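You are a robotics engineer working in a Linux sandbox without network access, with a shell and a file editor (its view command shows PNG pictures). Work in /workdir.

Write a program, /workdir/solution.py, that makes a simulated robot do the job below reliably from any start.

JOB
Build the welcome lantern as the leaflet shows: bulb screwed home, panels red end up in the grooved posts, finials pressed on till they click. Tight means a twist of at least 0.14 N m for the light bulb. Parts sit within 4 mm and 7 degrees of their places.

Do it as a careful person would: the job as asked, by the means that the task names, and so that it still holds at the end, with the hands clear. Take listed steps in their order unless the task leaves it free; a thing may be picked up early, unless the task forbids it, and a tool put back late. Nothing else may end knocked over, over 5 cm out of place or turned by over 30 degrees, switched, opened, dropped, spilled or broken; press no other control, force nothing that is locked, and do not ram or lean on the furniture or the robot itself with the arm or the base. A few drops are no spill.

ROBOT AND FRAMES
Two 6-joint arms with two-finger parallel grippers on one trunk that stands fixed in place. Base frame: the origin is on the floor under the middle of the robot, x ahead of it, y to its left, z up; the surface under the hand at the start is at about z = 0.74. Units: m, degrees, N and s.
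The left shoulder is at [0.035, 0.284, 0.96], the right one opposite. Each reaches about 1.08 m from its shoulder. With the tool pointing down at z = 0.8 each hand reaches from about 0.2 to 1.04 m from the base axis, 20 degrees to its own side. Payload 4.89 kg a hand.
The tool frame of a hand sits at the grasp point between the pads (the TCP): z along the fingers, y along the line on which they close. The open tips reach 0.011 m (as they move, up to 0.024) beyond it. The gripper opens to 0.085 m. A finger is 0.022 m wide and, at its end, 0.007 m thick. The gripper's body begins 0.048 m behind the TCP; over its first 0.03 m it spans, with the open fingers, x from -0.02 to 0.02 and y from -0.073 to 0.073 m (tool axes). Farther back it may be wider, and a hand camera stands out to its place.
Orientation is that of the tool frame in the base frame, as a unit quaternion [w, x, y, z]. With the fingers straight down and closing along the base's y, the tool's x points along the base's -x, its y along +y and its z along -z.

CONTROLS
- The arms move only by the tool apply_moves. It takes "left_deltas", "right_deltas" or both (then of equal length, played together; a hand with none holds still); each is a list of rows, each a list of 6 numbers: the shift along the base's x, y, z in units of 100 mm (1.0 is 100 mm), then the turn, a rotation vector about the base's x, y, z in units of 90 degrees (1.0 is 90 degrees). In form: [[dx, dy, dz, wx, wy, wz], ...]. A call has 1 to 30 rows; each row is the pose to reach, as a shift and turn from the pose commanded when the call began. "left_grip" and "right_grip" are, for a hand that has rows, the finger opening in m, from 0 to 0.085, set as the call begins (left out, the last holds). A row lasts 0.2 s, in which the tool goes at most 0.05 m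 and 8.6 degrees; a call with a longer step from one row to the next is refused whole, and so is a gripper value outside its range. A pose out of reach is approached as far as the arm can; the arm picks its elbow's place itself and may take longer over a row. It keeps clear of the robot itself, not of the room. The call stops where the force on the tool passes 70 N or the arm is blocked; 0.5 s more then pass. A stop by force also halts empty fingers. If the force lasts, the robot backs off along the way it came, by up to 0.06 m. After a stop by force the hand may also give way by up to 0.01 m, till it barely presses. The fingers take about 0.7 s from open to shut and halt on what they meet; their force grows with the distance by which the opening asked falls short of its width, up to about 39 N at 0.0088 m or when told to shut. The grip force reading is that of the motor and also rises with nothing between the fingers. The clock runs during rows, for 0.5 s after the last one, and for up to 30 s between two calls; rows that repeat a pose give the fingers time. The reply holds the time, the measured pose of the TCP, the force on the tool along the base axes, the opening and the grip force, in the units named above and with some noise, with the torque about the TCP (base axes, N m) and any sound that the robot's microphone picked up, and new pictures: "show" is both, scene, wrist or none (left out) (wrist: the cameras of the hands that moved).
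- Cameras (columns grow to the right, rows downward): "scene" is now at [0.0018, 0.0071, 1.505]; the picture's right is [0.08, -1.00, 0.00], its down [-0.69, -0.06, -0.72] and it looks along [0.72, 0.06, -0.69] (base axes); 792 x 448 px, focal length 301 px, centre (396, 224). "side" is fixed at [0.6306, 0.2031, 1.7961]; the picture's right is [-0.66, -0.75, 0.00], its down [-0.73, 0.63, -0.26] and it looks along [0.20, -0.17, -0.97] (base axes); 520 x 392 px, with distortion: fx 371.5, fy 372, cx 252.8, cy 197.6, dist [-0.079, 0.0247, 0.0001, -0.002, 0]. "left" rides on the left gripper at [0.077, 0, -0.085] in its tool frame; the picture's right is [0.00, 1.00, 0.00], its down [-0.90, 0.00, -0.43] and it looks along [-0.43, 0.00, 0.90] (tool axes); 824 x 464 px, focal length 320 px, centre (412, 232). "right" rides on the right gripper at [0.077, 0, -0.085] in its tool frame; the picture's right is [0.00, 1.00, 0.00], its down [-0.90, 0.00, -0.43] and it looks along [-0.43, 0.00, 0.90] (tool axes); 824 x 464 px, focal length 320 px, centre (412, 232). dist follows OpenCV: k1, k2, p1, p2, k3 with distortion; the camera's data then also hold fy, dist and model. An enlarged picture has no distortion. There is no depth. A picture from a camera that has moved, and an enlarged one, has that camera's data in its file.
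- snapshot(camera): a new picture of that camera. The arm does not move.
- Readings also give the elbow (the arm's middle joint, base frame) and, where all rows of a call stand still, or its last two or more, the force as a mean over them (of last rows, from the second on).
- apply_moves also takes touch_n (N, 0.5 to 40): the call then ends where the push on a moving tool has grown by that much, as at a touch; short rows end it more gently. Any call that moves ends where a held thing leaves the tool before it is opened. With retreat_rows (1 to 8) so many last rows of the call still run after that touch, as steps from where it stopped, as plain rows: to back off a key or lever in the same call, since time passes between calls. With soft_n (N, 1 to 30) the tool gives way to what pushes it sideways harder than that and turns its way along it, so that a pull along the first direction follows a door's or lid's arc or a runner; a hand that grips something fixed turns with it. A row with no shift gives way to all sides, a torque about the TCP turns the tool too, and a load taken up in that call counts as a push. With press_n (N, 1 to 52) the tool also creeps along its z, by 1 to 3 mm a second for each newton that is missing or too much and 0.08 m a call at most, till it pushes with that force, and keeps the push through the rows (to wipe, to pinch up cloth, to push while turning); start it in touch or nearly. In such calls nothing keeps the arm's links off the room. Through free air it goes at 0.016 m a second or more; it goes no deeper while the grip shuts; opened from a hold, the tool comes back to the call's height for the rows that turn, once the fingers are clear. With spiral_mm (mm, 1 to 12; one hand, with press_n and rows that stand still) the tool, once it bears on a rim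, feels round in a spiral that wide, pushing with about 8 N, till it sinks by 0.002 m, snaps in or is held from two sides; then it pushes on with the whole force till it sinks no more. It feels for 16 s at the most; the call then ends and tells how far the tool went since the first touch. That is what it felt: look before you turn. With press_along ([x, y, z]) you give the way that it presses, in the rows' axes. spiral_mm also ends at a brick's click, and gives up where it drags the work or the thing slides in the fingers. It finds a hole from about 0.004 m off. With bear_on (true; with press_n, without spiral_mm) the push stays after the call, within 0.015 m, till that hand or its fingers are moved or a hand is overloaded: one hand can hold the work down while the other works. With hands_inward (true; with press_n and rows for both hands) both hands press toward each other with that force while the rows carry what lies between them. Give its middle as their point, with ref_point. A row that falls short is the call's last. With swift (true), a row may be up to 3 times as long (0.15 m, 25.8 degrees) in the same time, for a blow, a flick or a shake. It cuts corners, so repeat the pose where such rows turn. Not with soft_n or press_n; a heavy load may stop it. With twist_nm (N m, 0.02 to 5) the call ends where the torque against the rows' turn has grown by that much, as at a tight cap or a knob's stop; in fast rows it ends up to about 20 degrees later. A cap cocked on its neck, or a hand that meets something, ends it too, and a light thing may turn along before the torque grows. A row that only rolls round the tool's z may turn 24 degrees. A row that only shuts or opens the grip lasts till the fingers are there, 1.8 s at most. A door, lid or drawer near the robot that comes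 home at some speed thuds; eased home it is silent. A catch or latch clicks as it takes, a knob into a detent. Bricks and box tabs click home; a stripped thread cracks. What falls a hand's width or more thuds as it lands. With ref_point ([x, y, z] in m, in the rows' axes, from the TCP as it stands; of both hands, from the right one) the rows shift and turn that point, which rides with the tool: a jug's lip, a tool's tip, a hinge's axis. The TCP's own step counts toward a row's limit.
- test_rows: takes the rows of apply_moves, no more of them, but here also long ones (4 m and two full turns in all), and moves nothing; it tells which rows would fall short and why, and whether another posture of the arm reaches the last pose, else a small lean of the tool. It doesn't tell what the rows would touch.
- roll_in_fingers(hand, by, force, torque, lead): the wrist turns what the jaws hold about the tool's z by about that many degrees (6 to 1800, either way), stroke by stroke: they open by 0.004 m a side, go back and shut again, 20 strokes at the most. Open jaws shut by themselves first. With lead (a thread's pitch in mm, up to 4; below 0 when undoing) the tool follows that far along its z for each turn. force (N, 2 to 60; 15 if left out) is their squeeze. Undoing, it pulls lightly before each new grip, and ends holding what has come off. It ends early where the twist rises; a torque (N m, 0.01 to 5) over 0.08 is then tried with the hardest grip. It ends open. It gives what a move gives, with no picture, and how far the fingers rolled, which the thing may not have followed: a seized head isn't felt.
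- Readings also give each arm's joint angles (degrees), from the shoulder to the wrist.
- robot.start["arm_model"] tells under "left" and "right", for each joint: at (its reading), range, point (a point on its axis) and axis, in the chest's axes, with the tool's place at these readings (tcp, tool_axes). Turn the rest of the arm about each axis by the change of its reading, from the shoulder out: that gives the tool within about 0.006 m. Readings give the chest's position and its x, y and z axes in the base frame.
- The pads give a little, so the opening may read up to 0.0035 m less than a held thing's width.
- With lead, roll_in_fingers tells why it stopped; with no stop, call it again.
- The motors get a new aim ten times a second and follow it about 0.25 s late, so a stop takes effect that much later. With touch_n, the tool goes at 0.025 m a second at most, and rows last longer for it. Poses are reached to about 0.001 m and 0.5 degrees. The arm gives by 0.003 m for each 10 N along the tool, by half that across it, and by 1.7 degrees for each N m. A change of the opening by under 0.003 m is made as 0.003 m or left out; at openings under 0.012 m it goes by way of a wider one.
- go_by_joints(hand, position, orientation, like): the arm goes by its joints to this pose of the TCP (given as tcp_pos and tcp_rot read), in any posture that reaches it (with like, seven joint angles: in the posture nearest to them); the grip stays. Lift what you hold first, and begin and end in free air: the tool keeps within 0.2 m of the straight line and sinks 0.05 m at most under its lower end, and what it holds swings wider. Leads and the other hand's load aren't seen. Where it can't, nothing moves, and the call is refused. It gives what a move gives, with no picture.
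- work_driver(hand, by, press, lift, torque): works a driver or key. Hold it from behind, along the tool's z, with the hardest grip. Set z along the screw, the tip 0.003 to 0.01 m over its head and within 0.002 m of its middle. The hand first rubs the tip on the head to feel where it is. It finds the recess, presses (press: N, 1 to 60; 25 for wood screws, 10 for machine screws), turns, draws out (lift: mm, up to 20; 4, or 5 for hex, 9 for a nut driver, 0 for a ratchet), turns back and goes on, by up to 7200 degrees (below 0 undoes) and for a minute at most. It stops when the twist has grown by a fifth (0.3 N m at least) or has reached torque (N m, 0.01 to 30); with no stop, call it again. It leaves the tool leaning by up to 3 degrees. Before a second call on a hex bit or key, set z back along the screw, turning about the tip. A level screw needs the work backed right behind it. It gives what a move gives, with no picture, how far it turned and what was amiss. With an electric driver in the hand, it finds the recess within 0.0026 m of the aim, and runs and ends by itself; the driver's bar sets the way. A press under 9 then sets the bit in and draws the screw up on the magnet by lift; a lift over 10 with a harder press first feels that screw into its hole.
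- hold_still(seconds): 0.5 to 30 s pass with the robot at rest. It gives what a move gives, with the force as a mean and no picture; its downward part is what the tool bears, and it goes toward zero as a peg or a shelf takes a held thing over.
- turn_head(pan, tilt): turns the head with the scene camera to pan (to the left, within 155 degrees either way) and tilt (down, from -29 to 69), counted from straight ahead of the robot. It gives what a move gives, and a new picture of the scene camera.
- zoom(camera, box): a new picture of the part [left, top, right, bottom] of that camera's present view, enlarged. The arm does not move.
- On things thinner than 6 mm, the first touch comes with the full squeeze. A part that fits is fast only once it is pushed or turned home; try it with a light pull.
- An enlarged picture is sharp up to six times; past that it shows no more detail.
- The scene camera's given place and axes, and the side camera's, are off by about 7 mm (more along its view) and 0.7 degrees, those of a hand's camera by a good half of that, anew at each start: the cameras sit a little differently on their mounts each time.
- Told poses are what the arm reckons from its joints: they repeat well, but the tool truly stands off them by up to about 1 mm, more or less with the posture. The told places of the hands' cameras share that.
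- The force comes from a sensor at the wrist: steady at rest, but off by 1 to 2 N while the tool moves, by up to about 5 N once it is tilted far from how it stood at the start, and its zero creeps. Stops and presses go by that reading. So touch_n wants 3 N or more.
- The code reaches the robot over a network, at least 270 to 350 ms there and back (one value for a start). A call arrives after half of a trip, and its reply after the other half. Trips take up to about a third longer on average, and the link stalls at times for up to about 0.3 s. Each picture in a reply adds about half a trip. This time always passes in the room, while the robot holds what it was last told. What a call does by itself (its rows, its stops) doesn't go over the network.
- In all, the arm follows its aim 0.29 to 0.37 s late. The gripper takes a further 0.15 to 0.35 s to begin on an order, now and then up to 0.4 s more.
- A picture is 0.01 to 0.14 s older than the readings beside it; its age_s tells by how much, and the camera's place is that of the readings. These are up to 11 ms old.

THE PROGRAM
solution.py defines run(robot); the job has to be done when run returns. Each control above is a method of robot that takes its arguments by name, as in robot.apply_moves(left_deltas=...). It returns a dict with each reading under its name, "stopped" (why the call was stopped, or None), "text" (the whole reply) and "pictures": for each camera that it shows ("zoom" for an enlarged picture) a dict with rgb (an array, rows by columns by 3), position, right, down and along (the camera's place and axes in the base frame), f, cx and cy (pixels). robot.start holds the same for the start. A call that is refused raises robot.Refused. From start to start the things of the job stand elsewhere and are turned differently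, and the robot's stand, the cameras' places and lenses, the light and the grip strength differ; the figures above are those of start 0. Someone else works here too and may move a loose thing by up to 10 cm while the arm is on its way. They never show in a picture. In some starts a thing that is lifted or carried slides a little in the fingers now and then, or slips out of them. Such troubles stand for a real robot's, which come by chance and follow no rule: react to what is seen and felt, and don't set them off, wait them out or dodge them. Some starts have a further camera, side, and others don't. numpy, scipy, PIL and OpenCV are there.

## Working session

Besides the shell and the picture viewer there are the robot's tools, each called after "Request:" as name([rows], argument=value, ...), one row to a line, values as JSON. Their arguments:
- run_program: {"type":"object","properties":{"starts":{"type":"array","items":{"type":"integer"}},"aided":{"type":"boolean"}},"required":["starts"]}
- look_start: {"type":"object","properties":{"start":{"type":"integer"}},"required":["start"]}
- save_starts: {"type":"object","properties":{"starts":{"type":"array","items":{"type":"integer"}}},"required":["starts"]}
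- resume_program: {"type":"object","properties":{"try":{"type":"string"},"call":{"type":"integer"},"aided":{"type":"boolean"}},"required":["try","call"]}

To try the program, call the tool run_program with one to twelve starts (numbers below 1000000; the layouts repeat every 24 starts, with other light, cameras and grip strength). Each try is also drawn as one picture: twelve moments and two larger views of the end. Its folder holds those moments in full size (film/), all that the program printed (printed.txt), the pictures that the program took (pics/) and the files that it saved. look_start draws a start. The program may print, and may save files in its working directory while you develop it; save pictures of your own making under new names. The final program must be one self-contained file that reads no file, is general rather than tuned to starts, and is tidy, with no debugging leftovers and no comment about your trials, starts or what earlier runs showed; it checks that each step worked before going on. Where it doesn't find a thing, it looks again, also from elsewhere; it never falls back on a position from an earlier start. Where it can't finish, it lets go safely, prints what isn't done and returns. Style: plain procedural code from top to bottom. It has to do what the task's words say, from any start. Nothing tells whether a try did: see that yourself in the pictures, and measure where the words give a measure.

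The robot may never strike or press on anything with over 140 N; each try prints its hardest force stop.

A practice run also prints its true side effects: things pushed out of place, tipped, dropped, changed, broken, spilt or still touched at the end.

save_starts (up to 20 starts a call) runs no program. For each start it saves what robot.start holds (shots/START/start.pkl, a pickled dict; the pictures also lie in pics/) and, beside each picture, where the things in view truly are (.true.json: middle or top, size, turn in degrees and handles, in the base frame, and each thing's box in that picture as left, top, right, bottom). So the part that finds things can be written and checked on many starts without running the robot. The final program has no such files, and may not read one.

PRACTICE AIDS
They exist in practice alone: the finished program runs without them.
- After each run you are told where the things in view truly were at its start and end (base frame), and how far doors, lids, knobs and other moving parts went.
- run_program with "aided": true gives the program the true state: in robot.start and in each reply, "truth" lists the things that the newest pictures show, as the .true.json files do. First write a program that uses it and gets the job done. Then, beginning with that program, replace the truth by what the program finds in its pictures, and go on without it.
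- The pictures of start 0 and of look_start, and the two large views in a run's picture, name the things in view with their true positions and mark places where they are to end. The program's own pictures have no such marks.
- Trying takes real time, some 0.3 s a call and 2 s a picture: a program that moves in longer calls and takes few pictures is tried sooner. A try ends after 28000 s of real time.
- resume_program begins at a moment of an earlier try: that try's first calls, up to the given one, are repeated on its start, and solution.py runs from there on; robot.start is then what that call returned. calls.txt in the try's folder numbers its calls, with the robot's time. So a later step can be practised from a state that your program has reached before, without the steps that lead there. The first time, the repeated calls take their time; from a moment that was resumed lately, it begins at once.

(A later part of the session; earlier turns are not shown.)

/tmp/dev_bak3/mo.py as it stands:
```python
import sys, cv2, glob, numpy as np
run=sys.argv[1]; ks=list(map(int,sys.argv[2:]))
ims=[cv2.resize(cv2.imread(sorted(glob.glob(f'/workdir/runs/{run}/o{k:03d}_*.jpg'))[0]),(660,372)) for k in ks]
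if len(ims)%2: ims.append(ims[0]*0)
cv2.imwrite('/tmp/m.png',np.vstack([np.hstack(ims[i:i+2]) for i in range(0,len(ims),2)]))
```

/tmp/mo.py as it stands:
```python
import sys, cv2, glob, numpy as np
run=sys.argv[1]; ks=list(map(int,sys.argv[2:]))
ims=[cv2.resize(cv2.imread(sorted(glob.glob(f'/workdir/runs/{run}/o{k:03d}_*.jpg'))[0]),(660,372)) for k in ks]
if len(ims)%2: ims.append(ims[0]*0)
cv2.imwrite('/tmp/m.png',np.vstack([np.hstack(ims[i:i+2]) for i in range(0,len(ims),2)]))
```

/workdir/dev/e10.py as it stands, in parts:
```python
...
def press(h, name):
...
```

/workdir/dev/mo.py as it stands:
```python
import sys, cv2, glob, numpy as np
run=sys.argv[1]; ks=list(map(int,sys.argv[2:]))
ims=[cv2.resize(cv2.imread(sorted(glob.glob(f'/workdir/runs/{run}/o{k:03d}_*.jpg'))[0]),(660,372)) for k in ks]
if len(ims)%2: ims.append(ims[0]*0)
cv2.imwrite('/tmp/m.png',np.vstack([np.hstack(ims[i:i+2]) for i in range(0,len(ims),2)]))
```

```bash
cd /workdir && cut -c1-190 runs/031_start131/log.txt | grep -v "found finial\|cal view\|  seat \|still there" | awk '/===== panel/{f=1} f' | sed -n 1,150p
```

```text
===== panel 1 905.8
 86 t 916 examine panel 1 right (0.865 -0.240 0.873) yaw -3 lean 3>87 share 0.86 err [1 0 0] yaw -4 tilt 2
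 87 t 921 examine panel 1 right (0.865 -0.240 0.873) yaw -3 lean 3>87 share 0.85 err [1 0 0] yaw -4 tilt 2
 88 t 925 examine panel 1 right (0.865 -0.240 0.873) yaw -3 lean 3>87 share 0.87 err [1 0 0] yaw -4 tilt 2
   grip panel 1 right (0.865 -0.240 0.874) yaw -3 lean 3>87 [0.0003 0.0202]
   closed on panel 1 0.0043 33.8 [-0.7 -0.5  0.6] off [-0.0003  0.0003 -0.0001]
 92 t 951 held panel 1 left (0.684 0.048 1.054) yaw 28 lean 1>33 share 0.82 err [1 0 0] yaw 28 tilt 1
    in-hand [ 0.1 -0.3 -0.4] [-0.1  0.5  0. ] base [1.  0.9] cam [-0.3 -0.  -0.7] share 0.77
   lowered panel 1 left 0.0005 [-0.2  0.5  1.2] side [0.4 0.  0.5]
 93 t 976 seated panel 1 left (0.685 0.049 0.899) yaw 29 lean 0>177 share 0.87 err [2 0 1] yaw 28 tilt 0
 94 t 976 seated panel 1 right (0.685 0.049 0.899) yaw 29 lean 0>30 share 0.67 err [1 0 1] yaw 28 tilt 0
===== panel 2 975.5
 95 t 986 examine panel 2 right (0.871 -0.151 0.873) yaw -3 lean 3>-93 share 0.78 err [1 0 0] yaw -4 tilt 3
 96 t 991 examine panel 2 right (0.871 -0.151 0.873) yaw -3 lean 3>-93 share 0.78 err [1 0 0] yaw -4 tilt 3
 97 t 994 examine panel 2 right (0.871 -0.151 0.873) yaw -3 lean 3>-93 share 0.90 err [2 0 0] yaw -4 tilt 3
   grip panel 2 right (0.871 -0.151 0.874) yaw -3 lean 3>-93 [0.0001 0.0485]
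   closed on panel 2 0.0043 33.2 [0.  0.2 1. ] off [0.0004 0.     0.    ]
      > apply_moves 1011.2 stopped in row 7 (right hand): the held thing left the tool; the commanded pose is now the measured one []
SLIP panel 2 at (0.872 -0.151 0.903) yaw -3 lean 3>-92 after 2.6 s
TROUBLE panel 2 the panel slipped out of the fingers
STATE 376 1022.4
===== search 1022.4
    cand panel 2 (0.870 -0.155 0.858) yaw -4 lean 7>-86 merit 0.74 share 0.64 0 err [  0   4 -14] yaw -4 tilt 5
    cand panel 2 (0.806 -0.140 0.823) yaw -39 lean 65>173 merit 0.70 share 0.47 0 err [ -7   4 -13] yaw -4 tilt 5
    cand panel 2 (0.870 -0.153 0.860) yaw 176 lean 4>-83 merit 0.67 share 0.69 0 err [  0   2 -12] yaw -4 tilt 5
    cand panel 2 (0.833 -0.140 0.829) yaw 168 lean 37>177 merit 0.67 share 0.49 0 err [  2   9 -30] yaw -4 tilt 5
    cand panel 2 (0.867 -0.113 0.754) yaw 176 lean 153>91 merit 0.64 share 0.48 0 err [-2  9  2] yaw -4 tilt 5
    cand panel 2 (0.932 -0.172 0.840) yaw -43 lean 59>-13 merit 0.63 share 0.41 0 err [ 9 -9 -2] yaw -4 tilt 5
  found panel 2 (0.870 -0.155 0.858) yaw -4 lean 7>-86 score 1.38 err [  0   4 -14] yaw -4 tilt 5
===== panel 2 1066.8
104 t1082 examine panel 2 right (0.872 -0.158 0.858) yaw -3 lean 7>-86 share 0.41 err [  2   1 -14] yaw -4 tilt 5
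105 t1087 examine panel 2 right (0.873 -0.157 0.863) yaw -3 lean 6>-81 share 0.49 err [ 1  1 -9] yaw -4 tilt 5
TROUBLE panel 2 the panel is not where it was seen
STATE 397 1095.3
===== search 1095.3
    cand panel 2 (0.869 -0.152 0.861) yaw -4 lean 3>-101 merit 0.72 share 0.65 1 err [  0   3 -12] yaw -4 tilt 5
    cand panel 2 (0.868 -0.152 0.854) yaw 175 lean 10>-93 merit 0.71 share 0.65 0 err [ -1  10 -18] yaw -4 tilt 5
    cand panel 2 (0.864 -0.151 0.860) yaw 173 lean 14>-172 merit 0.70 share 0.57 0 err [  9   3 -11] yaw -4 tilt 5
    cand panel 2 (0.841 -0.106 0.743) yaw 8 lean 134>124 merit 0.68 share 0.45 0 err [ -4   6 -22] yaw -4 tilt 5
    cand panel 2 (0.884 -0.119 0.764) yaw 171 lean 135>53 merit 0.67 share 0.45 0 err [-14  -4   0] yaw -4 tilt 5
    cand panel 2 (0.869 -0.153 0.873) yaw -3 lean 3>-93 merit 0.60 share 0.60 0 err [-1  1  0] yaw -4 tilt 5
  found panel 2 (0.868 -0.152 0.854) yaw 175 lean 10>-93 score 1.37 err [ -1  10 -18] yaw -4 tilt 5
===== panel 2 1138.9
112 t1155 examine panel 2 right (0.871 -0.155 0.854) yaw 171 lean 10>-98 share 0.34 err [  2   6 -18] yaw -4 tilt 5
113 t1160 examine panel 2 right (0.875 -0.159 0.854) yaw 176 lean 10>-92 share 0.40 err [  5   3 -18] yaw -4 tilt 5
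TROUBLE panel 2 the panel is not where it was seen
STATE 418 1168.3
===== search 1168.3
    cand panel 2 (0.869 -0.150 0.858) yaw -5 lean 3>-103 merit 0.74 share 0.60 2 err [ -1   5 -15] yaw -4 tilt 5
    cand panel 2 (0.868 -0.149 0.858) yaw 176 lean 3>-106 merit 0.74 share 0.61 2 err [ -1   5 -15] yaw -4 tilt 5
    cand panel 2 (0.874 -0.156 0.858) yaw -3 lean 15>-45 merit 0.73 share 0.54 0 err [ -8   7 -13] yaw -4 tilt 5
    cand panel 2 (0.848 -0.149 0.863) yaw -4 lean 24>175 merit 0.72 share 0.52 0 err [ 4  0 -5] yaw -4 tilt 5
    cand panel 2 (0.838 -0.112 0.736) yaw 7 lean 139>131 merit 0.68 share 0.47 0 err [ -4   8 -24] yaw -4 tilt 5
    cand panel 2 (0.917 -0.126 0.803) yaw -65 lean 92>20 merit 0.66 share 0.40 0 err [-13   3  -3] yaw -4 tilt 5
  found panel 2 (0.874 -0.156 0.858) yaw -3 lean 15>-45 score 1.27 err [ -8   7 -13] yaw -4 tilt 5
===== panel 2 1212.1
120 t1228 examine panel 2 right (0.878 -0.159 0.858) yaw -4 lean 15>-45 share 0.49 err [ -3   4 -13] yaw -4 tilt 5
121 t1233 examine panel 2 right (0.876 -0.158 0.861) yaw -4 lean 12>-52 share 0.37 err [ -3   4 -10] yaw -4 tilt 5
TROUBLE panel 2 the panel is not where it was seen
STATE 439 1240.8
===== search 1240.8
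    cand panel 2 (0.869 -0.152 0.856) yaw -4 lean 4>-109 merit 0.75 share 0.64 3 err [  1   4 -17] yaw -4 tilt 5
    cand panel 2 (0.869 -0.155 0.876) yaw -3 lean 6>-102 merit 0.74 share 0.61 0 err [0 2 3] yaw -4 tilt 5
    cand panel 2 (0.873 -0.159 0.876) yaw -1 lean 13>-61 merit 0.69 share 0.55 0 err [-4  5  4] yaw -4 tilt 5
    cand panel 2 (0.841 -0.119 0.738) yaw 1 lean 142>135 merit 0.68 share 0.45 1 err [ -1   4 -21] yaw -4 tilt 5
    cand panel 2 (0.920 -0.128 0.819) yaw 37 lean 54>3 merit 0.67 share 0.40 0 err [ -1  21 -27] yaw -4 tilt 5
    cand panel 2 (0.869 -0.159 0.876) yaw 176 lean 9>-98 merit 0.67 share 0.58 0 err [0 1 4] yaw -4 tilt 5
  found panel 2 (0.869 -0.155 0.876) yaw -3 lean 6>-102 score 1.35 err [0 2 3] yaw -4 tilt 5
===== panel 3 1284.9
128 t1300 examine panel 3 right (0.868 -0.201 0.873) yaw -3 lean 3>-93 share 0.80 err [1 0 0] yaw -4 tilt 3
129 t1305 examine panel 3 right (0.867 -0.201 0.873) yaw -3 lean 3>-98 share 0.83 err [1 0 0] yaw -4 tilt 3
130 t1309 examine panel 3 right (0.867 -0.201 0.873) yaw -3 lean 3>-93 share 0.89 err [0 0 0] yaw -4 tilt 3
   grip panel 3 right (0.867 -0.201 0.874) yaw -3 lean 3>-93 [0.0003 0.2714]
   closed on panel 3 0.0043 33.7 [-0.7  1.1  1. ] off [ 0.     -0.0001 -0.0001]
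134 t1334 held panel 3 left (0.735 -0.048 1.054) yaw 28 lean 1>-144 share 0.80 err [ 1 -1  0] yaw 28 tilt 1
    in-hand [ 0.2 -0.   0.2] [ 0.1 -0.3 -0.3] base [-0.  -0.1] cam [-0.5 -0.1 -0.3] share 0.75
   lowered panel 3 left -0.0002 [-0.3 -0.2  1. ] side [ 0.1 -0.2 -0.2]
135 t1358 seated panel 3 left (0.736 -0.048 0.898) yaw 28 lean 0>-173 share 0.83 err [ 1 -1  0] yaw 28 tilt 0
136 t1358 seated panel 3 right (0.736 -0.047 0.898) yaw 28 lean 1>-119 share 0.69 err [1 1 0] yaw 28 tilt 0
===== panel 4 1357.8
137 t1368 examine panel 4 right (0.875 -0.101 0.873) yaw -3 lean 3>-93 share 0.86 err [1 1 0] yaw -4 tilt 3
138 t1374 examine panel 4 right (0.875 -0.102 0.873) yaw -3 lean 3>-93 share 0.81 err [1 0 0] yaw -4 tilt 3
139 t1378 examine panel 4 right (0.874 -0.101 0.873) yaw -3 lean 3>-93 share 0.84 err [1 1 0] yaw -4 tilt 3
   grip panel 4 right (0.873 -0.101 0.875) yaw -4 lean 8>-164 [0.0004 0.0495]
   closed on panel 4 0.0043 34.1 [-0.1  0.2  0. ] off [ 0.0003  0.     -0.0004]
143 t1405 held panel 4 left (0.661 -0.024 1.060) yaw -61 lean 1>19 share 0.60 err [ 1  1 28] yaw -62 tilt 1
    in-hand [ 0.5  0.4 -5.4] [ 0.6  0.1 -0.5] base [0.7 0.2] cam [-0.3 -0.1 -0.9] share 0.68
147 t1422 held panel 4 left (0.662 -0.025 1.056) yaw -62 lean 1>57 share 0.66 err [ 1  0 28] yaw -62 tilt 1
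    in-hand [ 0.2  0.1 -0.3] [ 0.4 -0.4  0. ] base [-0.1  0.4] cam [-0.4  0.6 -0.6] share 0.63
   lowered panel 4 left 0.1573 [-0.1 -0.3  1.1] side [ -0.7   0.  157.3]
151 t1434 held panel 4 left (0.660 -0.024 1.053) yaw -63 lean 2>116 share 0.47 err [ 4  1 25] yaw -64 tilt 4
    in-hand [ 2.1 -0.6  1.7] [-0.3 -2.3  1. ] base [ 0.1 -0.4] cam [-0.6  0.5 -0.6] share 0.62
      > apply_moves 1439.9 stopped in row 2 (right hand): the held thing left the tool; the commanded pose is now the measured one ['heard: thud']
SLIP panel 4 at (0.663 -0.026 1.053) yaw -62 lean 0>-150 after 48.1 s
TROUBLE panel 4 the panel slipped out of the fingers
STATE 527 1455.9
===== search 1455.9
    cand panel 4 (0.654 -0.026 0.898) yaw -62 lean 0>0 merit 0.29 share 0.41 0 err [-30 -75   0] yaw 28 tilt 0
  found panel 4 (0.654 -0.026 0.898) yaw -62 lean 0>0 score 0.71 err [-30 -75   0] yaw 28 tilt 0
===== panel 4 1500.3
158 t1516 examine panel 4 left (0.647 -0.027 0.898) yaw -62 lean 3>28 share 0.38 err [-39 -78   0] yaw 28 tilt 0
159 t1521 examine panel 4 left (0.650 -0.034 0.897) yaw -62 lean 2>58 share 0.30 err [-87  11  -1] yaw 28 tilt 0
TROUBLE panel 4 the panel is not where it was seen
STATE 548 1530.7
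===== search 1530.7
    cand panel 4 (0.653 -0.034 0.898) yaw -62 lean 3>28 merit 0.30 share 0.52 0 err [-86  12   0] yaw 28 tilt 0
  found panel 4 (0.653 -0.034 0.898) yaw -62 lean 3>28 score 0.82 err [-86  12   0] yaw 28 tilt 0
===== panel 4 1574.5
166 t1590 examine panel 4 left (0.649 -0.037 0.898) yaw -62 lean 0>0 share 0.49 err [-87  10   0] yaw 28 tilt 0
167 t1596 examine panel 4 left (0.648 -0.037 0.898) yaw -62 lean 0>0 share 0.37 err [-88  10   0] yaw 28 tilt 0
TROUBLE panel 4 the panel is not where it was seen
STATE 569 1606.0
===== search 1606.0
    cand panel 4 (0.653 -0.035 0.898) yaw -60 lean 3>30 merit 0.30 share 0.53 1 err [-86  11   0] yaw 28 tilt 0
  found panel 4 (0.653 -0.035 0.898) yaw -60 lean 3>30 score 0.73 err [-86  11   0] yaw 28 tilt 0
===== panel 4 1649.9
174 t1666 examine panel 4 left (0.649 -0.038 0.898) yaw -62 lean 0>0 share 0.49 err [-87   9   0] yaw 28 tilt 0
175 t1671 examine panel 4 left (0.645 -0.040 0.898) yaw -62 lean 0>0 share 0.33 err [-91   7   0] yaw 28 tilt 0
TROUBLE panel 4 the panel is not where it was seen
STATE 590 1681.4
===== search 1681.4
    cand panel 4 (0.652 -0.034 0.898) yaw -61 lean 3>29 merit 0.30 share 0.52 2 err [-87  11   0] yaw 28 tilt 0
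  found panel 4 (0.652 -0.034 0.898) yaw -61 lean 3>29 score 0.62 err [-87  11   0] yaw 28 tilt 0
===== panel 2 1725.7
182 t1740 examine panel 2 right (0.869 -0.157 0.876) yaw -3 lean 3>87 share 0.86 err [-1 -9  3] yaw -4 tilt 5
183 t1745 examine panel 2 right (0.870 -0.157 0.873) yaw -3 lean 2>84 share 0.44 err [-1 -8  0] yaw -4 tilt 5
TROUBLE panel 2 the panel is not where it was seen
STATE 611 1753.2
===== search 1753.2
    cand panel 2 (0.870 -0.158 0.873) yaw 176 lean 8>-91 merit 0.75 share 0.67 0 err [0 2 1] yaw -4 tilt 5
    cand panel 2 (0.870 -0.155 0.873) yaw -4 lean 3>-94 merit 0.74 share 0.67 0 err [ 1 -1  0] yaw -4 tilt 5
    cand panel 2 (0.864 -0.096 0.756) yaw -0 lean 142>97 merit 0.72 share 0.48 0 err [-1 15 -2] yaw -4 tilt 5
    cand panel 2 (0.869 -0.155 0.873) yaw -2 lean 4>-107 merit 0.70 share 0.66 0 err [0 0 1] yaw -4 tilt 5
    cand panel 2 (0.875 -0.156 0.861) yaw -20 lean 2>-49 merit 0.70 share 0.51 1 err [  3  -3 -12] yaw -4 tilt 5
    cand panel 2 (0.880 -0.187 0.842) yaw 131 lean 53>-43 merit 0.68 share 0.45 0 err [-27  -2  -6] yaw -4 tilt 5
  found panel 2 (0.870 -0.158 0.873) yaw 176 lean 8>-91 score 1.42 err [0 2 1] yaw -4 tilt 5
===== panel 2 1796.7
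190 t1813 examine panel 2 right (0.866 -0.152 0.873) yaw 177 lean 8>-91 share 0.33 err [-4  8  1] yaw -4 tilt 5
191 t1818 examine panel 2 right (0.870 -0.156 0.873) yaw 177 lean 5>-94 share 0.83 err [0 1 0] yaw -4 tilt 5
192 t1822 examine panel 2 right (0.875 -0.157 0.870) yaw 177 lean 5>-99 share 0.78 err [ 6  0 -2] yaw -4 tilt 5
   grip panel 2 right (0.875 -0.157 0.872) yaw -3 lean 5>-99 [0.0058 0.4323]
   closed on panel 2 0.0043 33.2 [0.4 1.  0.3] off [-0.0003  0.      0.0004]
196 t1849 held panel 2 left (0.756 0.031 1.058) yaw 119 lean 1>-74 share 0.78 err [1 0 2] yaw -62 tilt 1
    in-hand [ 5.   0.1 -3.9] [-0.3  0.6 -0.5] base [ 0.9 -0.6] cam [-1.1 -0.3 -0.2] share 0.72
200 t1866 held panel 2 left (0.759 0.026 1.053) yaw 118 lean 0>77 share 0.80 err [1 1 1] yaw -63 tilt 0
    in-hand [ 0.2 -0.1  0.4] [-0.  -0.  -0.2] base [-0.3  0.1] cam [-0.4  0.  -0.3] share 0.71
   lowered panel 2 left 0.0012 [ 0.  -0.2  0.5] side [-0.2 -0.4  1.2]
201 t1890 seated panel 2 left (0.759 0.025 0.899) yaw 118 lean 0>165 share 0.87 err [1 0 1] yaw -62 tilt 0
202 t1890 seated panel 2 right (0.759 0.025 0.899) yaw 118 lean 1>118 share 0.76 err [ 1 -1  1] yaw -62 tilt 0
===== panel 4 1890.3
```

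```bash
cd /workdir && python3 dev/mo.py 031_start131 143 147 105 183; cat dev/p2_vision.py | sed -n 95,335p
```

```text
    """The hand's camera with the tool at T, and all that may get in its way."""
    own = gripper_balls(width)[:-7]
    other = arm_balls(OTHER[hand], tool(OTHER[hand]), opening(OTHER[hand]))
    return {"hand": hand, "tool": T, "told": T @ HAND_CAMERA, "pose": T @ HAND_CAMERA @ mount_error[hand],
            "f": 320.4, "centre": np.array([412.0, 232.0]), "size": np.array([824, 464]),
            "robot": np.vstack([np.c_[apply(T, own[:, :3]), own[:, 3]], other]), "around": scenery()}


def view_of(hand, picture):
    told = shift(*picture["position"])
    told[:3, :3] = Rotation.from_matrix(np.array([picture["right"], picture["down"], picture["along"]]).T).as_matrix()
    rgb = np.asarray(picture["rgb"], np.float32)
    return dict(camera_at(hand, tool(hand), opening(hand)), told=told, pose=told @ mount_error[hand], f=picture["f"],
                centre=np.array([picture["cx"], picture["cy"]], float), size=np.array(rgb.shape[1::-1]),
                rgb=rgb, tone=np.sqrt(cv2.GaussianBlur(rgb, (0, 0), 0.8)))


def project(view, points):
    local = (points - view["pose"][:3, 3]) @ view["pose"][:3, :3]
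    return view["centre"] + view["f"] * local[..., :2] / np.maximum(local[..., 2:], 0.01)


def onto_level(view, pixels, z):
    """Where the rays through these pixels meet the level z."""
    pixels = np.asarray(pixels, float)
    rays = np.concatenate([(pixels - view["centre"]) / view["f"], np.ones(pixels.shape[:-1] + (1,))], -1)
    rays = rays @ view["pose"][:3, :3].T
    return view["pose"][:3, 3] + rays * (z - view["pose"][2, 3]) / np.minimum(rays[..., 2:], -0.05)


def take_picture(hand, points=None, margin=0.012):
    """A picture of the hand's camera: whole, or enlarged to these points and a margin round them."""
    if points is None:
        return view_of(hand, call("snapshot", camera=hand)["pictures"][hand])
    camera = camera_at(hand, tool(hand))
    size, margin = camera["size"], max(margin, 0.052 - np.ptp(points, axis=0).max() / 2)
    pixels = project(camera, np.vstack([points + margin * d for d in np.vstack([np.eye(3), -np.eye(3)])]))
    low, high = np.clip(pixels.min(0), 0, size), np.clip(pixels.max(0), 0, size)
    half = size / 2 * np.clip(((high - low) / size).max(), 1 / 5, 0.98)
    middle = np.clip((low + high) / 2, half, size - half)
    box = [float(v) for v in np.r_[middle - half, middle + half]]
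    return view_of(hand, call("zoom", camera=hand, box=box)["pictures"]["zoom"])


def sample(image, pixels, border=cv2.BORDER_REPLICATE):
    pixels = (np.clip(pixels, -100, 2000) - 0.5).astype(np.float32)
    return cv2.remap(image, pixels, None, cv2.INTER_LINEAR, borderMode=border)


def behind_robot(view, points):
    eye = view["pose"][:3, 3]
    centres = view["robot"][:, :3] - eye
    along = unit(points - eye) @ centres.T
    near = (centres ** 2).sum(1) - along ** 2 < (view["robot"][:, 3] + 0.0008) ** 2
    return (near & (along > 0) & (along < np.linalg.norm(points - eye, axis=1)[:, None])).any(1)


def behind_part(view, points, name, T):
    model = SHAPES[kind_of(name)]
    faces, normals = apply(T, model["faces"]), model["normals"] @ T[:3, :3].T
    front = ((view["pose"][:3, 3] - faces[:, 0]) * normals).sum(1) > 0
    faces, normals = faces[front], normals[front]
    corners = project(view, faces)
    sides = np.roll(corners, -1, 1) - corners
    offsets = project(view, points)[:, None, None] - corners
    inside = (sides[..., 0] * offsets[..., 1] - sides[..., 1] * offsets[..., 0] <= 0).all(2)
    return (inside & (points @ normals.T - (faces[:, 0] * normals).sum(1) < -0.0008)).any(1)


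def hidden(view, points, name=None, T=None):
    """Which points lie behind the table top, the gripper, the known things, or the named part at T."""
    behind = behind_robot(view, points) | (points[:, 2] < TABLE - 0.004)
    eye = view["pose"][:3, 3]
    rays = unit(points - eye)
    for other, U in dict(view["around"], **({name: T} if name else {})).items():
        if kind_of(other) in SHAPES:
            vertices = SHAPES[kind_of(other)]["edges"][:, 0]
            centre = (vertices.max(0) + vertices.min(0)) / 2
            near = np.linalg.norm(np.cross(apply(U, centre) - eye, rays), axis=1)
            near = ~behind & (near < np.linalg.norm(vertices - centre, axis=1).max())
            if near.any():
                behind[near] = behind_part(view, points[near], other, U)
    return behind


def outline(view, name, T, count=2400, most=240):
    """Points on the part's visible edges and the edges' directions, in the part's own frame.

    So many points are spread over all of the outline; of those in the picture, no more than most are looked at.
    """
    a, b, n1, n2 = SHAPES[kind_of(name)]["edges"].transpose(1, 0, 2)
    eye = apply(inv(T), view["pose"][:3, 3]) - (a + b) / 2
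    front1, front2 = (eye * n1).sum(1) > 0, (eye * n2).sum(1) > 0
    crease = ((n1 * n2).sum(1) < 0.3) & (kind_of(name) not in ("finial", "bulb"))
    shown = (front1 != front2) | (crease & front1)
    a, b = a[shown], b[shown]
    ends = np.cumsum(np.linalg.norm(project(view, apply(T, a)) - project(view, apply(T, b)), axis=1) ** 0.8 + 1e-6)
    marks = (np.arange(count) + 0.5) / count * ends[-1]
    k = np.searchsorted(ends, marks)
    part = (ends[k] - marks) / np.diff(ends, prepend=0)[k]
    points = a[k] + (b - a)[k] * (0.04 + 0.92 * part[:, None])
    pixels = project(view, apply(T, points))
    seen = np.flatnonzero(((pixels > 3) & (pixels < view["size"] - 3)).all(1))
    seen = seen[::len(seen) // (most * (3 if name == "base" and mounted else 1) + 1) + 1]
    seen = seen[~hidden(view, apply(T, points[seen]), name, T)]
    return points[seen], unit(b - a)[k[seen]]


def across(view, T, points, directions):
    """Pixels of outline points and the picture's directions across the outline there."""
    pixels = project(view, apply(T, points))
    along = unit(project(view, apply(T, points + 1e-4 * directions)) - pixels)
    return pixels, along[:, ::-1] * [-1, 1]


# ---------------------------------------------------------------- fitting shapes to pictures

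def contrast_gain(name):
    """The factor that makes a clear edge of this part rise by about 1 a pixel."""
    return {"bulb": 8, "finial": 4}.get(kind_of(name), 3)


def nearest_edges(image, pixels, normals, radius):
    """The strongest edge across the outline near each pixel, and its strength."""
    steps = np.arange(-radius - 1, radius + 2)
    line = pixels[:, None] + normals[:, None] * steps[:, None]
    along = (normals[:, ::-1] * [-1, 1])[:, None]
    profile = sum(sample(image, line + along * k) for k in (-3, -1.5, 0, 1.5, 3)) / 5
    slope = np.linalg.norm(np.gradient(profile, axis=1), axis=2)
    peaks = (slope[:, 1:-1] >= slope[:, :-2]) & (slope[:, 1:-1] >= slope[:, 2:])
    k = np.argmax(peaks * (np.sqrt(slope) * np.exp(-0.5 * (steps / radius) ** 2))[:, 1:-1], 1) + 1
    rows = np.arange(len(k))
    before, peak, after = slope[rows, k - 1], slope[rows, k], slope[rows, k + 1]
    offset = steps[k] + np.clip(0.5 * (before - after) / np.minimum(before - 2 * peak + after, -1e-6), -1, 1)
    return pixels + normals * offset[:, None], peak * peaks.any(1)


def nudge(values):
    return at(values[:3], turn(values[3:6]))


def adjust(names, views, posed, spread, radii):
    """Finds the values that lay the outlines of the named parts on the edges in the pictures.

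    posed(values) gives poses by name, and the views, for these values; spread tells how far each may stray.
    Returns the values and, for each part, the share of its outline that lies on an edge.
    """
    spread = np.array(spread, float)
    free = np.diag(spread)[spread > 0]
    x, shares = np.zeros(len(free)), dict.fromkeys(names, 0.0)
    for radius in radii:
        poses, cameras = posed(x @ free)
        found = []
        for (k, camera), name in itertools.product(enumerate(cameras), names):
            points, directions = outline(dict(camera, around=dict(camera["around"], **poses)), name, poses[name])
            if len(points) > 10:
                pixels, normals = across(camera, poses[name], points, directions)
                edges, strength = nearest_edges(views[k]["tone"], pixels, normals, radius)
                found.append((k, name, points, normals, edges, strength * contrast_gain(name)))
        if not found:
            return x @ free, dict.fromkeys(names, 0.0)
        clear = np.clip(np.concatenate([f[5] for f in found]) * 2.5 - 0.5, 0, 1)

        def misses(x):
            poses, cameras = posed(x @ free)
            return np.concatenate([((project(cameras[k], apply(poses[name], points)) - edges) * normals).sum(1)
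                                   for k, name, points, normals, edges, _ in found])

        for _ in range(3):
            e = misses(x)
            J = np.stack([(misses(x + d) - e) / 1e-4 for d in 1e-4 * np.eye(len(x))], 1)
            weights = clear / (1 + (e / max(0.6, radius / 4)) ** 2) ** 1.5
            x = x - np.linalg.solve(J.T @ (J * weights[:, None]) + 4 * np.eye(len(x)), J.T @ (weights * e) + 4 * x)
        on_edge, owners = clear * np.exp(-0.5 * (misses(x) / 1.3) ** 2), np.concatenate([[f[1]] * len(f[2]) for f in found])
        shares = {name: on_edge[owners == name].sum() / ((owners == name).sum() + 5) for name in names}
    return x @ free, shares


def refine(name, T, views, axes, spread, radii=(7, 4, 3, 3)):
    """Fits a part's pose, which may shift along and turn about the given axes by about spread.

    The arm stands a little off in each posture, so all views but the last may shift too.
    """
    F = at(T[:3, 3], axes)
    rest = inv(F) @ T

    def posed(values):
        offsets = np.r_[values[6:], 0, 0, 0].reshape(-1, 3)
        return {name: F @ nudge(values) @ rest}, [dict(view, pose=shift(*d) @ view["pose"]) for view, d in zip(views, offsets)]

    values, shares = adjust([name], views, posed, list(spread) + [0.0004] * 3 * (len(views) - 1), radii)
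    return posed(values)[0][name], shares[name]


def edge_maps(view, name):
    """For eight directions, at a third of the picture's size, how clearly an edge runs across them."""
    key = ("edge maps", contrast_gain(name))
    if key not in view:
        image = cv2.GaussianBlur(view["tone"] * contrast_gain(name), (0, 0), 1.0)
        gy, gx = np.gradient(image, axis=(0, 1))
        xx, xy, yy = [cv2.GaussianBlur(p.sum(2), (0, 0), 1.8)[1::3, 1::3] for p in (gx * gx, gx * gy, gy * gy)]
        angles = 2 * np.pi * np.arange(8)[:, None, None] / 8
        aligned = ((xx - yy) * np.cos(angles) + 2 * xy * np.sin(angles)) / (xx + yy + 0.03)
        view[key] = (np.maximum(aligned, 0) ** 2 * np.tanh(2.5 * np.sqrt(xx + yy))).astype(np.float32)
    return view[key]


def slide_to_match(name, T, views, plane, span):
    """Slides the part's outline over the pictures, by up to span along two directions; returns the best pose."""
    sights = []
    for view in views:
        points, directions = outline(view, name, T, most=130)
        if len(points) > 12:
            pixels, normals = across(view, T, points, directions)
            motion = np.stack([(project(view, apply(T, points) + 1e-3 * d) - pixels) * 1e3 for d in plane], 2)
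            sights.append((edge_maps(view, name), pixels, normals, motion))
    if not sights:
        return T, 0.0
    speeds = np.max([np.linalg.norm(sight[3], axis=1).mean(0) for sight in sights], 0)
    counts = np.clip(span * speeds / 3, 1, 22).astype(int)
    shifts = np.stack(np.meshgrid(*[np.linspace(-span, span, 2 * n + 1) for n in counts])).reshape(2, -1)
    scores = []
    for maps, pixels, normals, motion in sights:
        u, v = ((pixels[..., None] + motion @ shifts) / 3).astype(int).transpose(1, 0, 2)
        inside = (u >= 0) & (u < maps.shape[2]) & (v >= 0) & (v < maps.shape[1])
        bins = np.round(np.arctan2(normals[:, 1], normals[:, 0]) / np.pi * 8).astype(int) % 8
        scores.append(maps[bins[:, None], v * inside, u * inside] * inside)
    scores = np.vstack(scores).mean(0)
    return shift(*(shifts[:, scores.argmax()] @ plane)) @ T, scores.max()


def likely_poses(name, guesses, views, plane, span, count):
    """The first of the guessed poses as it is, and those that match the pictures best when slid."""
    matches = sorted((slide_to_match(name, T, views, np.array(plane), span) for T in guesses), key=lambda m: -m[1])
    return [guesses[0]] + [T for T, _ in matches[:count]]


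def best_fit(name, guesses, views, axes, spread, plane, span, count=3):
    """Of several guessed poses, the one that fits the pictures best, refined; and how well it fits."""
    starts = likely_poses(name, guesses, views, plane, span, count)
    return max((refine(name, T, views, axes, spread) for T in starts), key=lambda fit: fit[1])
```

View /tmp/m.png

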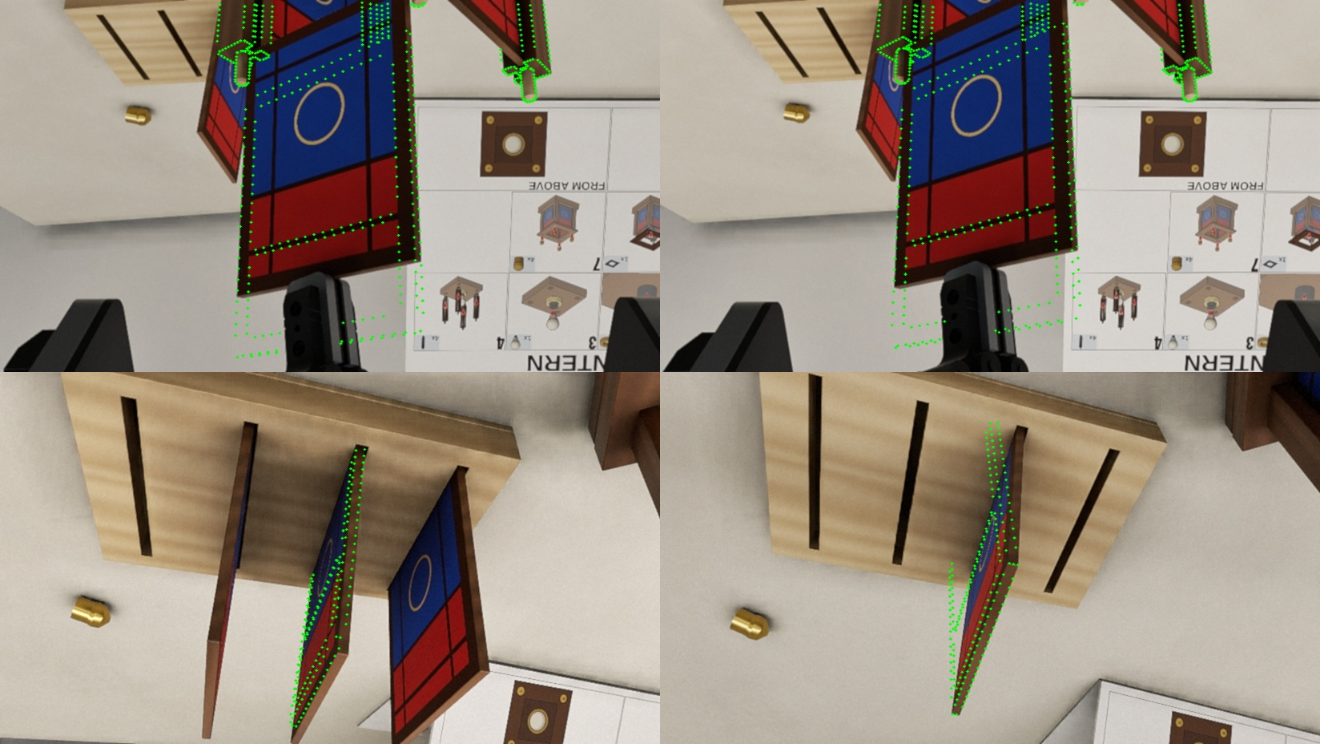

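```bash
cd /workdir
for f in off t10 t17 t24 lost; do echo "--- $f"; cat dev/$f.py; done; cat dev/par.sh
```

```text
--- off
import sys, json, glob, os; sys.path.insert(0,'/workdir')
from tools import montage
for _f in sorted(glob.glob('/workdir/dev/p[0-9]_*.py'))+['/workdir/dev/dbg.py']:
    exec(compile(open(_f).read(), _f, 'exec'))
def settool(hand, T, width=.085):
    q = Rotation.from_matrix(T[:3,:3]).as_quat(); now[hand+'_tcp_pos']=T[:3,3]; now[hand+'_tcp_rot']=[q[3],*q[:3]]; now[hand+'_width']=width
now['table']=shift(0.45,0,TABLE)
for _h in SIDE: settool(_h, parked(_h))
def fake(hand, p, width=0.085):
    axes = np.array([p["right"], p["down"], p["along"]], float).T
    C = shift(*p['position']); C[:3,:3]=Rotation.from_matrix(axes).as_matrix()
    T = C @ inv(HAND_CAMERA); q = Rotation.from_matrix(T[:3,:3]).as_quat()
    now[hand+'_tcp_pos']=T[:3,3]; now[hand+'_tcp_rot']=[q[3],*q[:3]]; now[hand+'_width']=width
    return view_of(hand, p)
def loadpng(hand, f, width=0.085):
    p=json.load(open(f[:-4]+'.json')); p['rgb']=cv2.imread(f)[...,::-1].copy(); return fake(hand,p,width)
def loadpkl(hand, f, width=0.085):
    p=pickle.load(open(f,'rb'))
    if p['rgb'].ndim<3: p['rgb']=cv2.imdecode(p['rgb'],1)
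    v=fake(hand,p,p.get('opening',width)); v['truth']=p.get('truth'); return v
def loadview(f):
    v=pickle.load(open(f,'rb')); rgb=cv2.imdecode(v['jpg'],1).astype(np.float32)
    v['rgb']=rgb; v['tone']=np.sqrt(cv2.GaussianBlur(rgb,(0,0),0.8)); return v

def log(*a): print(*a)
def survey_data(s, run='017'):
    vs=[loadview(f) for f in sorted(glob.glob(f'/workdir/runs/{run}_start{s}/v*survey.pkl'))][:6]
    seen=[]
    for t in sum((v['truth'] for v in vs), []):
        if not any(q['name']==t['name'] and np.linalg.norm(np.subtract(q['centre'],t['centre']))<.01 for q in seen): seen.append(t)
    return vs, seen
def plan_picture(extra=(), out='/tmp/plan.png'):
    im=np.full((520,1000,3),255,np.uint8); px=lambda P:(np.c_[500-P[:,1]*800,520-(P[:,0]-.5)*800]).astype(np.int32)
    cv2.polylines(im,[px(apply(now['table'],[(0,-1,0),(0,1,0)]))],False,(0,0,0),1)
    for n,T in list(things.items())+list(extra):
        for m,h in BULK[kind_of(n)]:
            P=apply(T,lattice(*[(a-b,a+b) for a,b in zip(m,h)])); cv2.polylines(im,[cv2.convexHull(px(P))],True,(200,0,0) if n in things and T is things[n] else (0,0,255),1)
    cv2.imwrite(out,im); return im
--- t10
# replay all examine sequences of runs; print the weak or wrong ones
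exec(open('/workdir/dev/off.py').read())
import re,time
def sequences(run):
    seq=[]
    for f in sorted(glob.glob(f'runs/{run}/v*examine*.pkl')):
        k=int(os.path.basename(f)[1:4]); nm=re.sub(r'(\d)$',r' \1',f.split('examine')[1][:-4])
        if seq and (k!=seq[-1][0]+1 or nm!=seq[-1][1]): yield seq; seq=[]
        seq.append((k,nm,f))
    if seq: yield seq
for a in sys.argv[1:]:
    run,*only=a.split(':'); out=[]; t0=time.time()
    def note(tag,hand,view,items,share):
        e=nearest_truth(*items[0]); err=np.linalg.norm(list(map(int,re.search(r'\[(.*?)\]',e).group(1).split()))) if e else 0
        out.append(share)
        if only or share<0.62 or err>2.5: print(run,k,len(vs),tag,fmt(items[0][1]),round(share,2),e)
    for seq in sequences(run):
        if only and seq[0][0] not in map(int,only): continue
        vs=[]
        for k,name,f in seq:
            v=loadview(f); now['truth']=v['truth']
            if vs and (v['hand']!=vs[-1]['hand'] or np.ptp(vs[-1]['robot'][:4,:3],axis=0).max()<0.08): vs=[]
            if not vs: things.clear(); things.update(v['around'])
            vs.append(v)
            try: examine(name,vs)
            except Trouble: break
    print(run,len(out),'median',np.median(out).round(2),'%.0fs'%(time.time()-t0))
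--- t17
exec(open('/workdir/dev/lost.py').read())
V=os.environ.get('V')
for a in sys.argv[1:]:
    run,*only=a.split(':')
    for g,state,files in cases(run):
        if only and str(g) not in only: continue
        vs,tr=setup(state,files); t0=time.time()
        lost=[n for n in NAMES if n not in things]
        name=lost[-1]; kind=kind_of(name); ts=unmatched(kind,tr); L=[]
        def log(*a): L.append(' '.join(map(str,a)))
        T=find(name,sorted_views(vs),True)
        t=min(ts,key=lambda t:np.linalg.norm(middle(kind,T)-t['centre'])) if ts and T is not None else None
        bad=t is None or np.linalg.norm(middle(kind,T)-t['centre'])>(.004 if kind!='bulb' else .017) or kind!='bulb' and min(abs(lean(T)-t['tilt']),abs(180-lean(T)-t['tilt'])+99*(kind in('post','finial')))>(6 if kind!='finial' else 15)
        print('BAD' if bad else 'ok ',run,g,L[-1] if L else None,'%.0fs'%(time.time()-t0),flush=True)
        if bad or V: print('     truth',[(np.round(t['centre'],3).tolist(),int(t['yaw']),t['tilt']) for t in ts]); print('\n'.join(L[:-1]))
--- t24
# replay all held fits of round parts in runs: tilt error against the truth
__name__='x'; exec(open('/workdir/dev/t9.py').read())
import time
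def log(*a): pass
KIND=os.environ.get('K','bulb|finial')
for run in sys.argv[1:]:
    out=[]; t0=time.time()
    for l in open(f'runs/{run}/log.txt'):
        m=re.match(r' *(\d+) t *\d+ held (%s)'%KIND,l)
        if not m: continue
        k=int(m.group(1)); hand,name,vs=replay_held(run,k)
        for v in vs: v['pose']=v['pose'].copy()
        poses,shares=fit_held(hand,vs); now['truth']=vs[0]['truth']; e=nearest_truth(name,poses[name])
        if not e: continue
        tt=float(e.split('tilt')[1]); err=np.linalg.norm(list(map(int,re.search(r'\[(.*?)\]',e).group(1).split())))
        d=lean(poses[name])-tt
        out.append('%s%d:%.2f/%+.0f%s'%(name[0],k,shares[name],d,'!'*int(abs(d)>3.5 or err>1.8)))
    print(run,' '.join(out),'%.1fs each'%((time.time()-t0)/max(len(out),1)),flush=True)
--- lost
# the searches of earlier runs as test cases
exec(open('/workdir/dev/off.py').read())
import re, time
def cases(run, first_only=True):
    lines=open(f'/workdir/runs/{run}/log.txt').read().split('\n')
    files=sorted(glob.glob(f'/workdir/runs/{run}/v*survey.pkl'),key=lambda f:int(os.path.basename(f)[1:].split('_')[0]))
    g=0; seen=set()
    for k,l in enumerate(lines):
        if l.startswith('===== survey'): g+=1; fresh=False
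        if l.startswith(('DROPPED','SLIP')): fresh=True
        if l.startswith('===== search'):
            g+=1
            if lines[k-1].startswith('STATE') and len(files)>=6*g:
                n=lines[k-1].split()[1]
                if fresh or not first_only: yield g-1, f'/workdir/runs/{run}/state_{n}.pkl', files[6*g-6:6*g]
            fresh=False
def setup(state, files):
    s=pickle.load(open(state,'rb'))
    for k in ('things','mounted','held','mount_error'): globals()[k].clear(); globals()[k].update(s[k])
    doubted.clear(); now.update(s['now'])
    if 'base' in things: place_base(things['base'])
    vs=[loadview(f) for f in files]; tr=[]
    for t in sum((v['truth'] for v in vs), []):
        if not any(q['name']==t['name'] and np.linalg.norm(np.subtract(q['centre'],t['centre']))<.005 for q in tr): tr.append(t)
    return vs, tr
def unmatched(kind, tr):
    known=[middle(n,T) for n,T in things.items() if kind_of(n)==kind]
    return [t for t in tr if t['name'].endswith(kind) and all(np.linalg.norm(m-t['centre'])>.008 for m in known)]
#!/bin/bash
# usage: dev/par.sh script.py args...  (splits args over two processes)
s=$1; shift; a=(); b=(); i=0
for x in "$@"; do if (( i % 2 )); then b+=($x); else a+=($x); fi; i=$((i+1)); done
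export OMP_NUM_THREADS=1
python3 $s "${a[@]}" > /tmp/a.txt 2>&1 & python3 $s "${b[@]}" > /tmp/b.txt 2>&1; wait; cat /tmp/a.txt /tmp/b.txt
```

```bash
cd /workdir && for s in 121 130; do grep -n "TROUBLE base" -B5 -A12 runs/031_start$s/log.txt | grep -v "found finial\|still there" | cut -c1-150; done;  grep -n "TROUBLE bulb\|cannot be brought" -B8 -A4 runs/031_start126/log.txt | cut -c1-170; grep -n "TROUBLE base" -B4 runs/031_start131/log.txt | cut -c1-150
```

```text
65-   closed on bulb 0.04 37.6 [ 0.1  0.8 -0.1] off [-0.0006 -0.0006  0.    ]
66-   set down bulb (0.800 0.400 0.760) yaw 178 lean 72>178 left 0.0012
67- 13 t 246 examine base left (0.868 0.060 0.770) yaw 81 lean 0>0 share 0.94 err [0 1 0] yaw -9 tilt 0
68- 14 t 250 examine base left (0.867 0.060 0.770) yaw 81 lean 0>0 share 0.76 err [-1  1  0] yaw -9 tilt 0
69- 15 t 254 examine base left (0.867 0.060 0.770) yaw 81 lean 0>0 share 0.09 err [63 -3  0] yaw -9 tilt 0
70:TROUBLE base the base is not where it was seen
71-STATE 85 267.1
72-===== search 267.1
76-    cand base (0.804 0.065 0.770) yaw 81 lean 0>0 merit 0.89 share 0.88 0 err [0 2 0] yaw -9 tilt 0
77-  found base (0.804 0.065 0.770) yaw 81 lean 0>0 score 1.77 err [0 2 0] yaw -9 tilt 0
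78-  found ring (0.701 0.401 0.740) yaw 99 lean 0>0 merit 0.88 err [0 2 0] yaw 109 tilt 0
60-   closed on finial 1 0.0187 30.9 [-0.8 -1.3 -0.2] off [ 0.0002 -0.0009  0.0002]
61-   set down finial 1 (0.730 -0.340 0.740) yaw -8 lean 0>0 left 0.0012
62- 10 t 199 examine base right (0.809 -0.040 0.770) yaw 32 lean 0>0 share 0.93 err [0 0 0] yaw 32 tilt 0
63- 11 t 204 examine base right (0.809 -0.040 0.770) yaw 32 lean 0>0 share 0.75 err [0 0 0] yaw 32 tilt 0
64- 12 t 207 examine base right (0.809 -0.040 0.770) yaw 32 lean 0>0 share 0.04 err [98  2  0] yaw 33 tilt 0
65:TROUBLE base the base is not where it was seen
66-STATE 69 219.0
67-===== search 219.0
71-    cand base (0.710 -0.044 0.770) yaw -56 lean 0>0 merit 0.88 share 0.86 0 err [-1 -2  0] yaw 33 tilt 0
72-  found base (0.710 -0.044 0.770) yaw -56 lean 0>0 score 1.75 err [-1 -2  0] yaw 33 tilt 0
73-  found ring (0.787 -0.199 0.740) yaw 132 lean 0>0 merit 0.86 err [ 0 -4  0] yaw -36 tilt 0
92- 29 t 388 examine bulb left (0.968 0.267 0.760) yaw 152 lean 100>-28 share 0.75 err [-1 -1  1] yaw 15 tilt 100
93- 30 t 394 examine bulb left (0.968 0.267 0.760) yaw 151 lean 100>-29 share 0.70 err [-1 -1  1] yaw 15 tilt 100
94- 31 t 400 examine bulb left (0.968 0.268 0.760) yaw 152 lean 100>-28 share 0.76 err [ 0 -1  1] yaw 15 tilt 100
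95- 32 t 404 examine bulb left (0.968 0.267 0.760) yaw -174 lean 100>-28 share 0.71 err [ 0 -1  0] yaw 15 tilt 100
96- 33 t 411 examine bulb left (0.968 0.268 0.760) yaw -174 lean 100>-28 share 0.74 err [0 0 0] yaw 15 tilt 100
97-   grip bulb left (0.967 0.269 0.771) yaw 152 lean 8>152 [0.0006 0.0322]
98-   touched [ 0.0005  0.0001 -0.0447] [ 0.  -0.1  1.7]
99-   closed on bulb 0.0611 0.0 [ 0.  -0.1  1.7] off [ 0.0005  0.0001 -0.0447]
100:TROUBLE bulb the fingers did not close on the bulb
101-STATE 163 430.6
102-===== bulb 430.6
103- 34 t 436 examine bulb left (0.968 0.267 0.760) yaw 152 lean 100>-28 share 0.79 err [ 0 -1  1] yaw 15 tilt 100
104- 35 t 441 examine bulb left (0.969 0.267 0.760) yaw -178 lean 100>-28 share 0.72 err [ 0 -1  0] yaw 15 tilt 100
--
353-191 t1868 examine finial 3 left (0.712 0.346 0.748) yaw 177 lean 84>177 share 0.88 err [1 0 1] yaw -73 tilt 81
354-192 t1873 examine finial 3 left (0.712 0.346 0.747) yaw 135 lean 81>176 share 0.86 err [1 0 0] yaw -73 tilt 81
355-193 t1878 examine finial 3 left (0.712 0.346 0.747) yaw 135 lean 81>176 share 0.77 err [1 0 0] yaw -73 tilt 81
356-   grip finial 3 left (0.687 0.348 0.768) yaw -4 lean 45>176 [0.0006 0.0525]
357-   closed on finial 3 0.0189 31.0 [-1.3  1.8  1.1] off [-0.0004 -0.0005 -0.0003]
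358-    pin [-0.3  0.2  0. ] 0.93
359-197 t1904 held finial 3 right (0.692 0.077 0.929) yaw -154 lean 8>-54 share 0.87 err [ 1  1 -1] yaw 9 tilt 8
360-    in-hand [ 0.1  1.9 -0. ] [-7.5 -0.  -4.1] base [-0.2  0.5] cam [ 0.3  0.3 -0. ] share 0.85
361:TROUBLE finial 3 the finial cannot be brought to its place
362-   set down finial 3 (0.712 0.346 0.747) yaw 135 lean 81>176 left 0.0006
363-STATE 745 1935.0
364-===== finial 3 1935.0
365-198 t1940 examine finial 3 left (0.713 0.345 0.747) yaw 135 lean 81>176 share 0.92 err [ 0 -1  0] yaw -79 tilt 82
61-   set down finial 1 (0.742 0.278 0.748) yaw 168 lean 84>168 left -0.0009
62- 10 t 196 examine finial 3 left (0.595 0.009 0.748) yaw -28 lean 84>-28 share 0.77 err [0 0 1] yaw 151 tilt 84
63- 11 t 201 examine finial 3 left (0.596 0.009 0.747) yaw -50 lean 84>-29 share 0.86 err [0 0 0] yaw 151 tilt 84
64- 12 t 206 examine finial 3 left (0.596 0.009 0.747) yaw -50 lean 84>-29 share 0.00 err [-22 -90   0] yaw 95 tilt 83
65:TROUBLE base the finial is not where it was seen
```

```bash
cd /workdir && (time dev/par.sh dev/t17.py 024_start{72,73,74,75,76,77,78,80,81,83} 025_start{99,100,103} 031_start{124,126,130,131}) 2>&1 | grep -v "cand\|truth" | cut -c1-170 > /tmp/t17_before.txt; grep -c "^ok" /tmp/t17_before.txt; grep "BAD\|real" /tmp/t17_before.txt; grep -c panel /tmp/t17_before.txt
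```

```text
35
BAD 024_start78 7   found post 2 (0.746 0.085 0.783) yaw 132 lean 89>42 score 1.18 err [ 0 -3  2] yaw 84 tilt 90 19s
BAD 024_start81 2   found post 1 (0.776 0.108 0.891) yaw -165 lean 0>-156 score 1.15 err [ 0  0 -9] yaw -162 tilt 0 9s
BAD 031_start126 3   found finial 2 (0.610 -0.248 0.744) yaw 79 lean 13>-155 score 1.65 err [0 3 7] yaw 147 tilt 81 3s
BAD 031_start131 2   found panel 2 (0.869 -0.153 0.860) yaw -4 lean 4>-94 score 1.41 err [ -1   3 -13] yaw -4 tilt 5 6s
BAD 031_start131 6   found panel 4 (0.655 -0.029 0.898) yaw -62 lean 0>0 score 0.72 err [-29 -78   0] yaw 28 tilt 0 6s
BAD 031_start124 5   found frame (0.754 0.022 0.856) yaw -48 lean 76>50 score 1.25 err [-2  0  3] yaw -49 tilt 77 7s
real	3m39.184s
7
```

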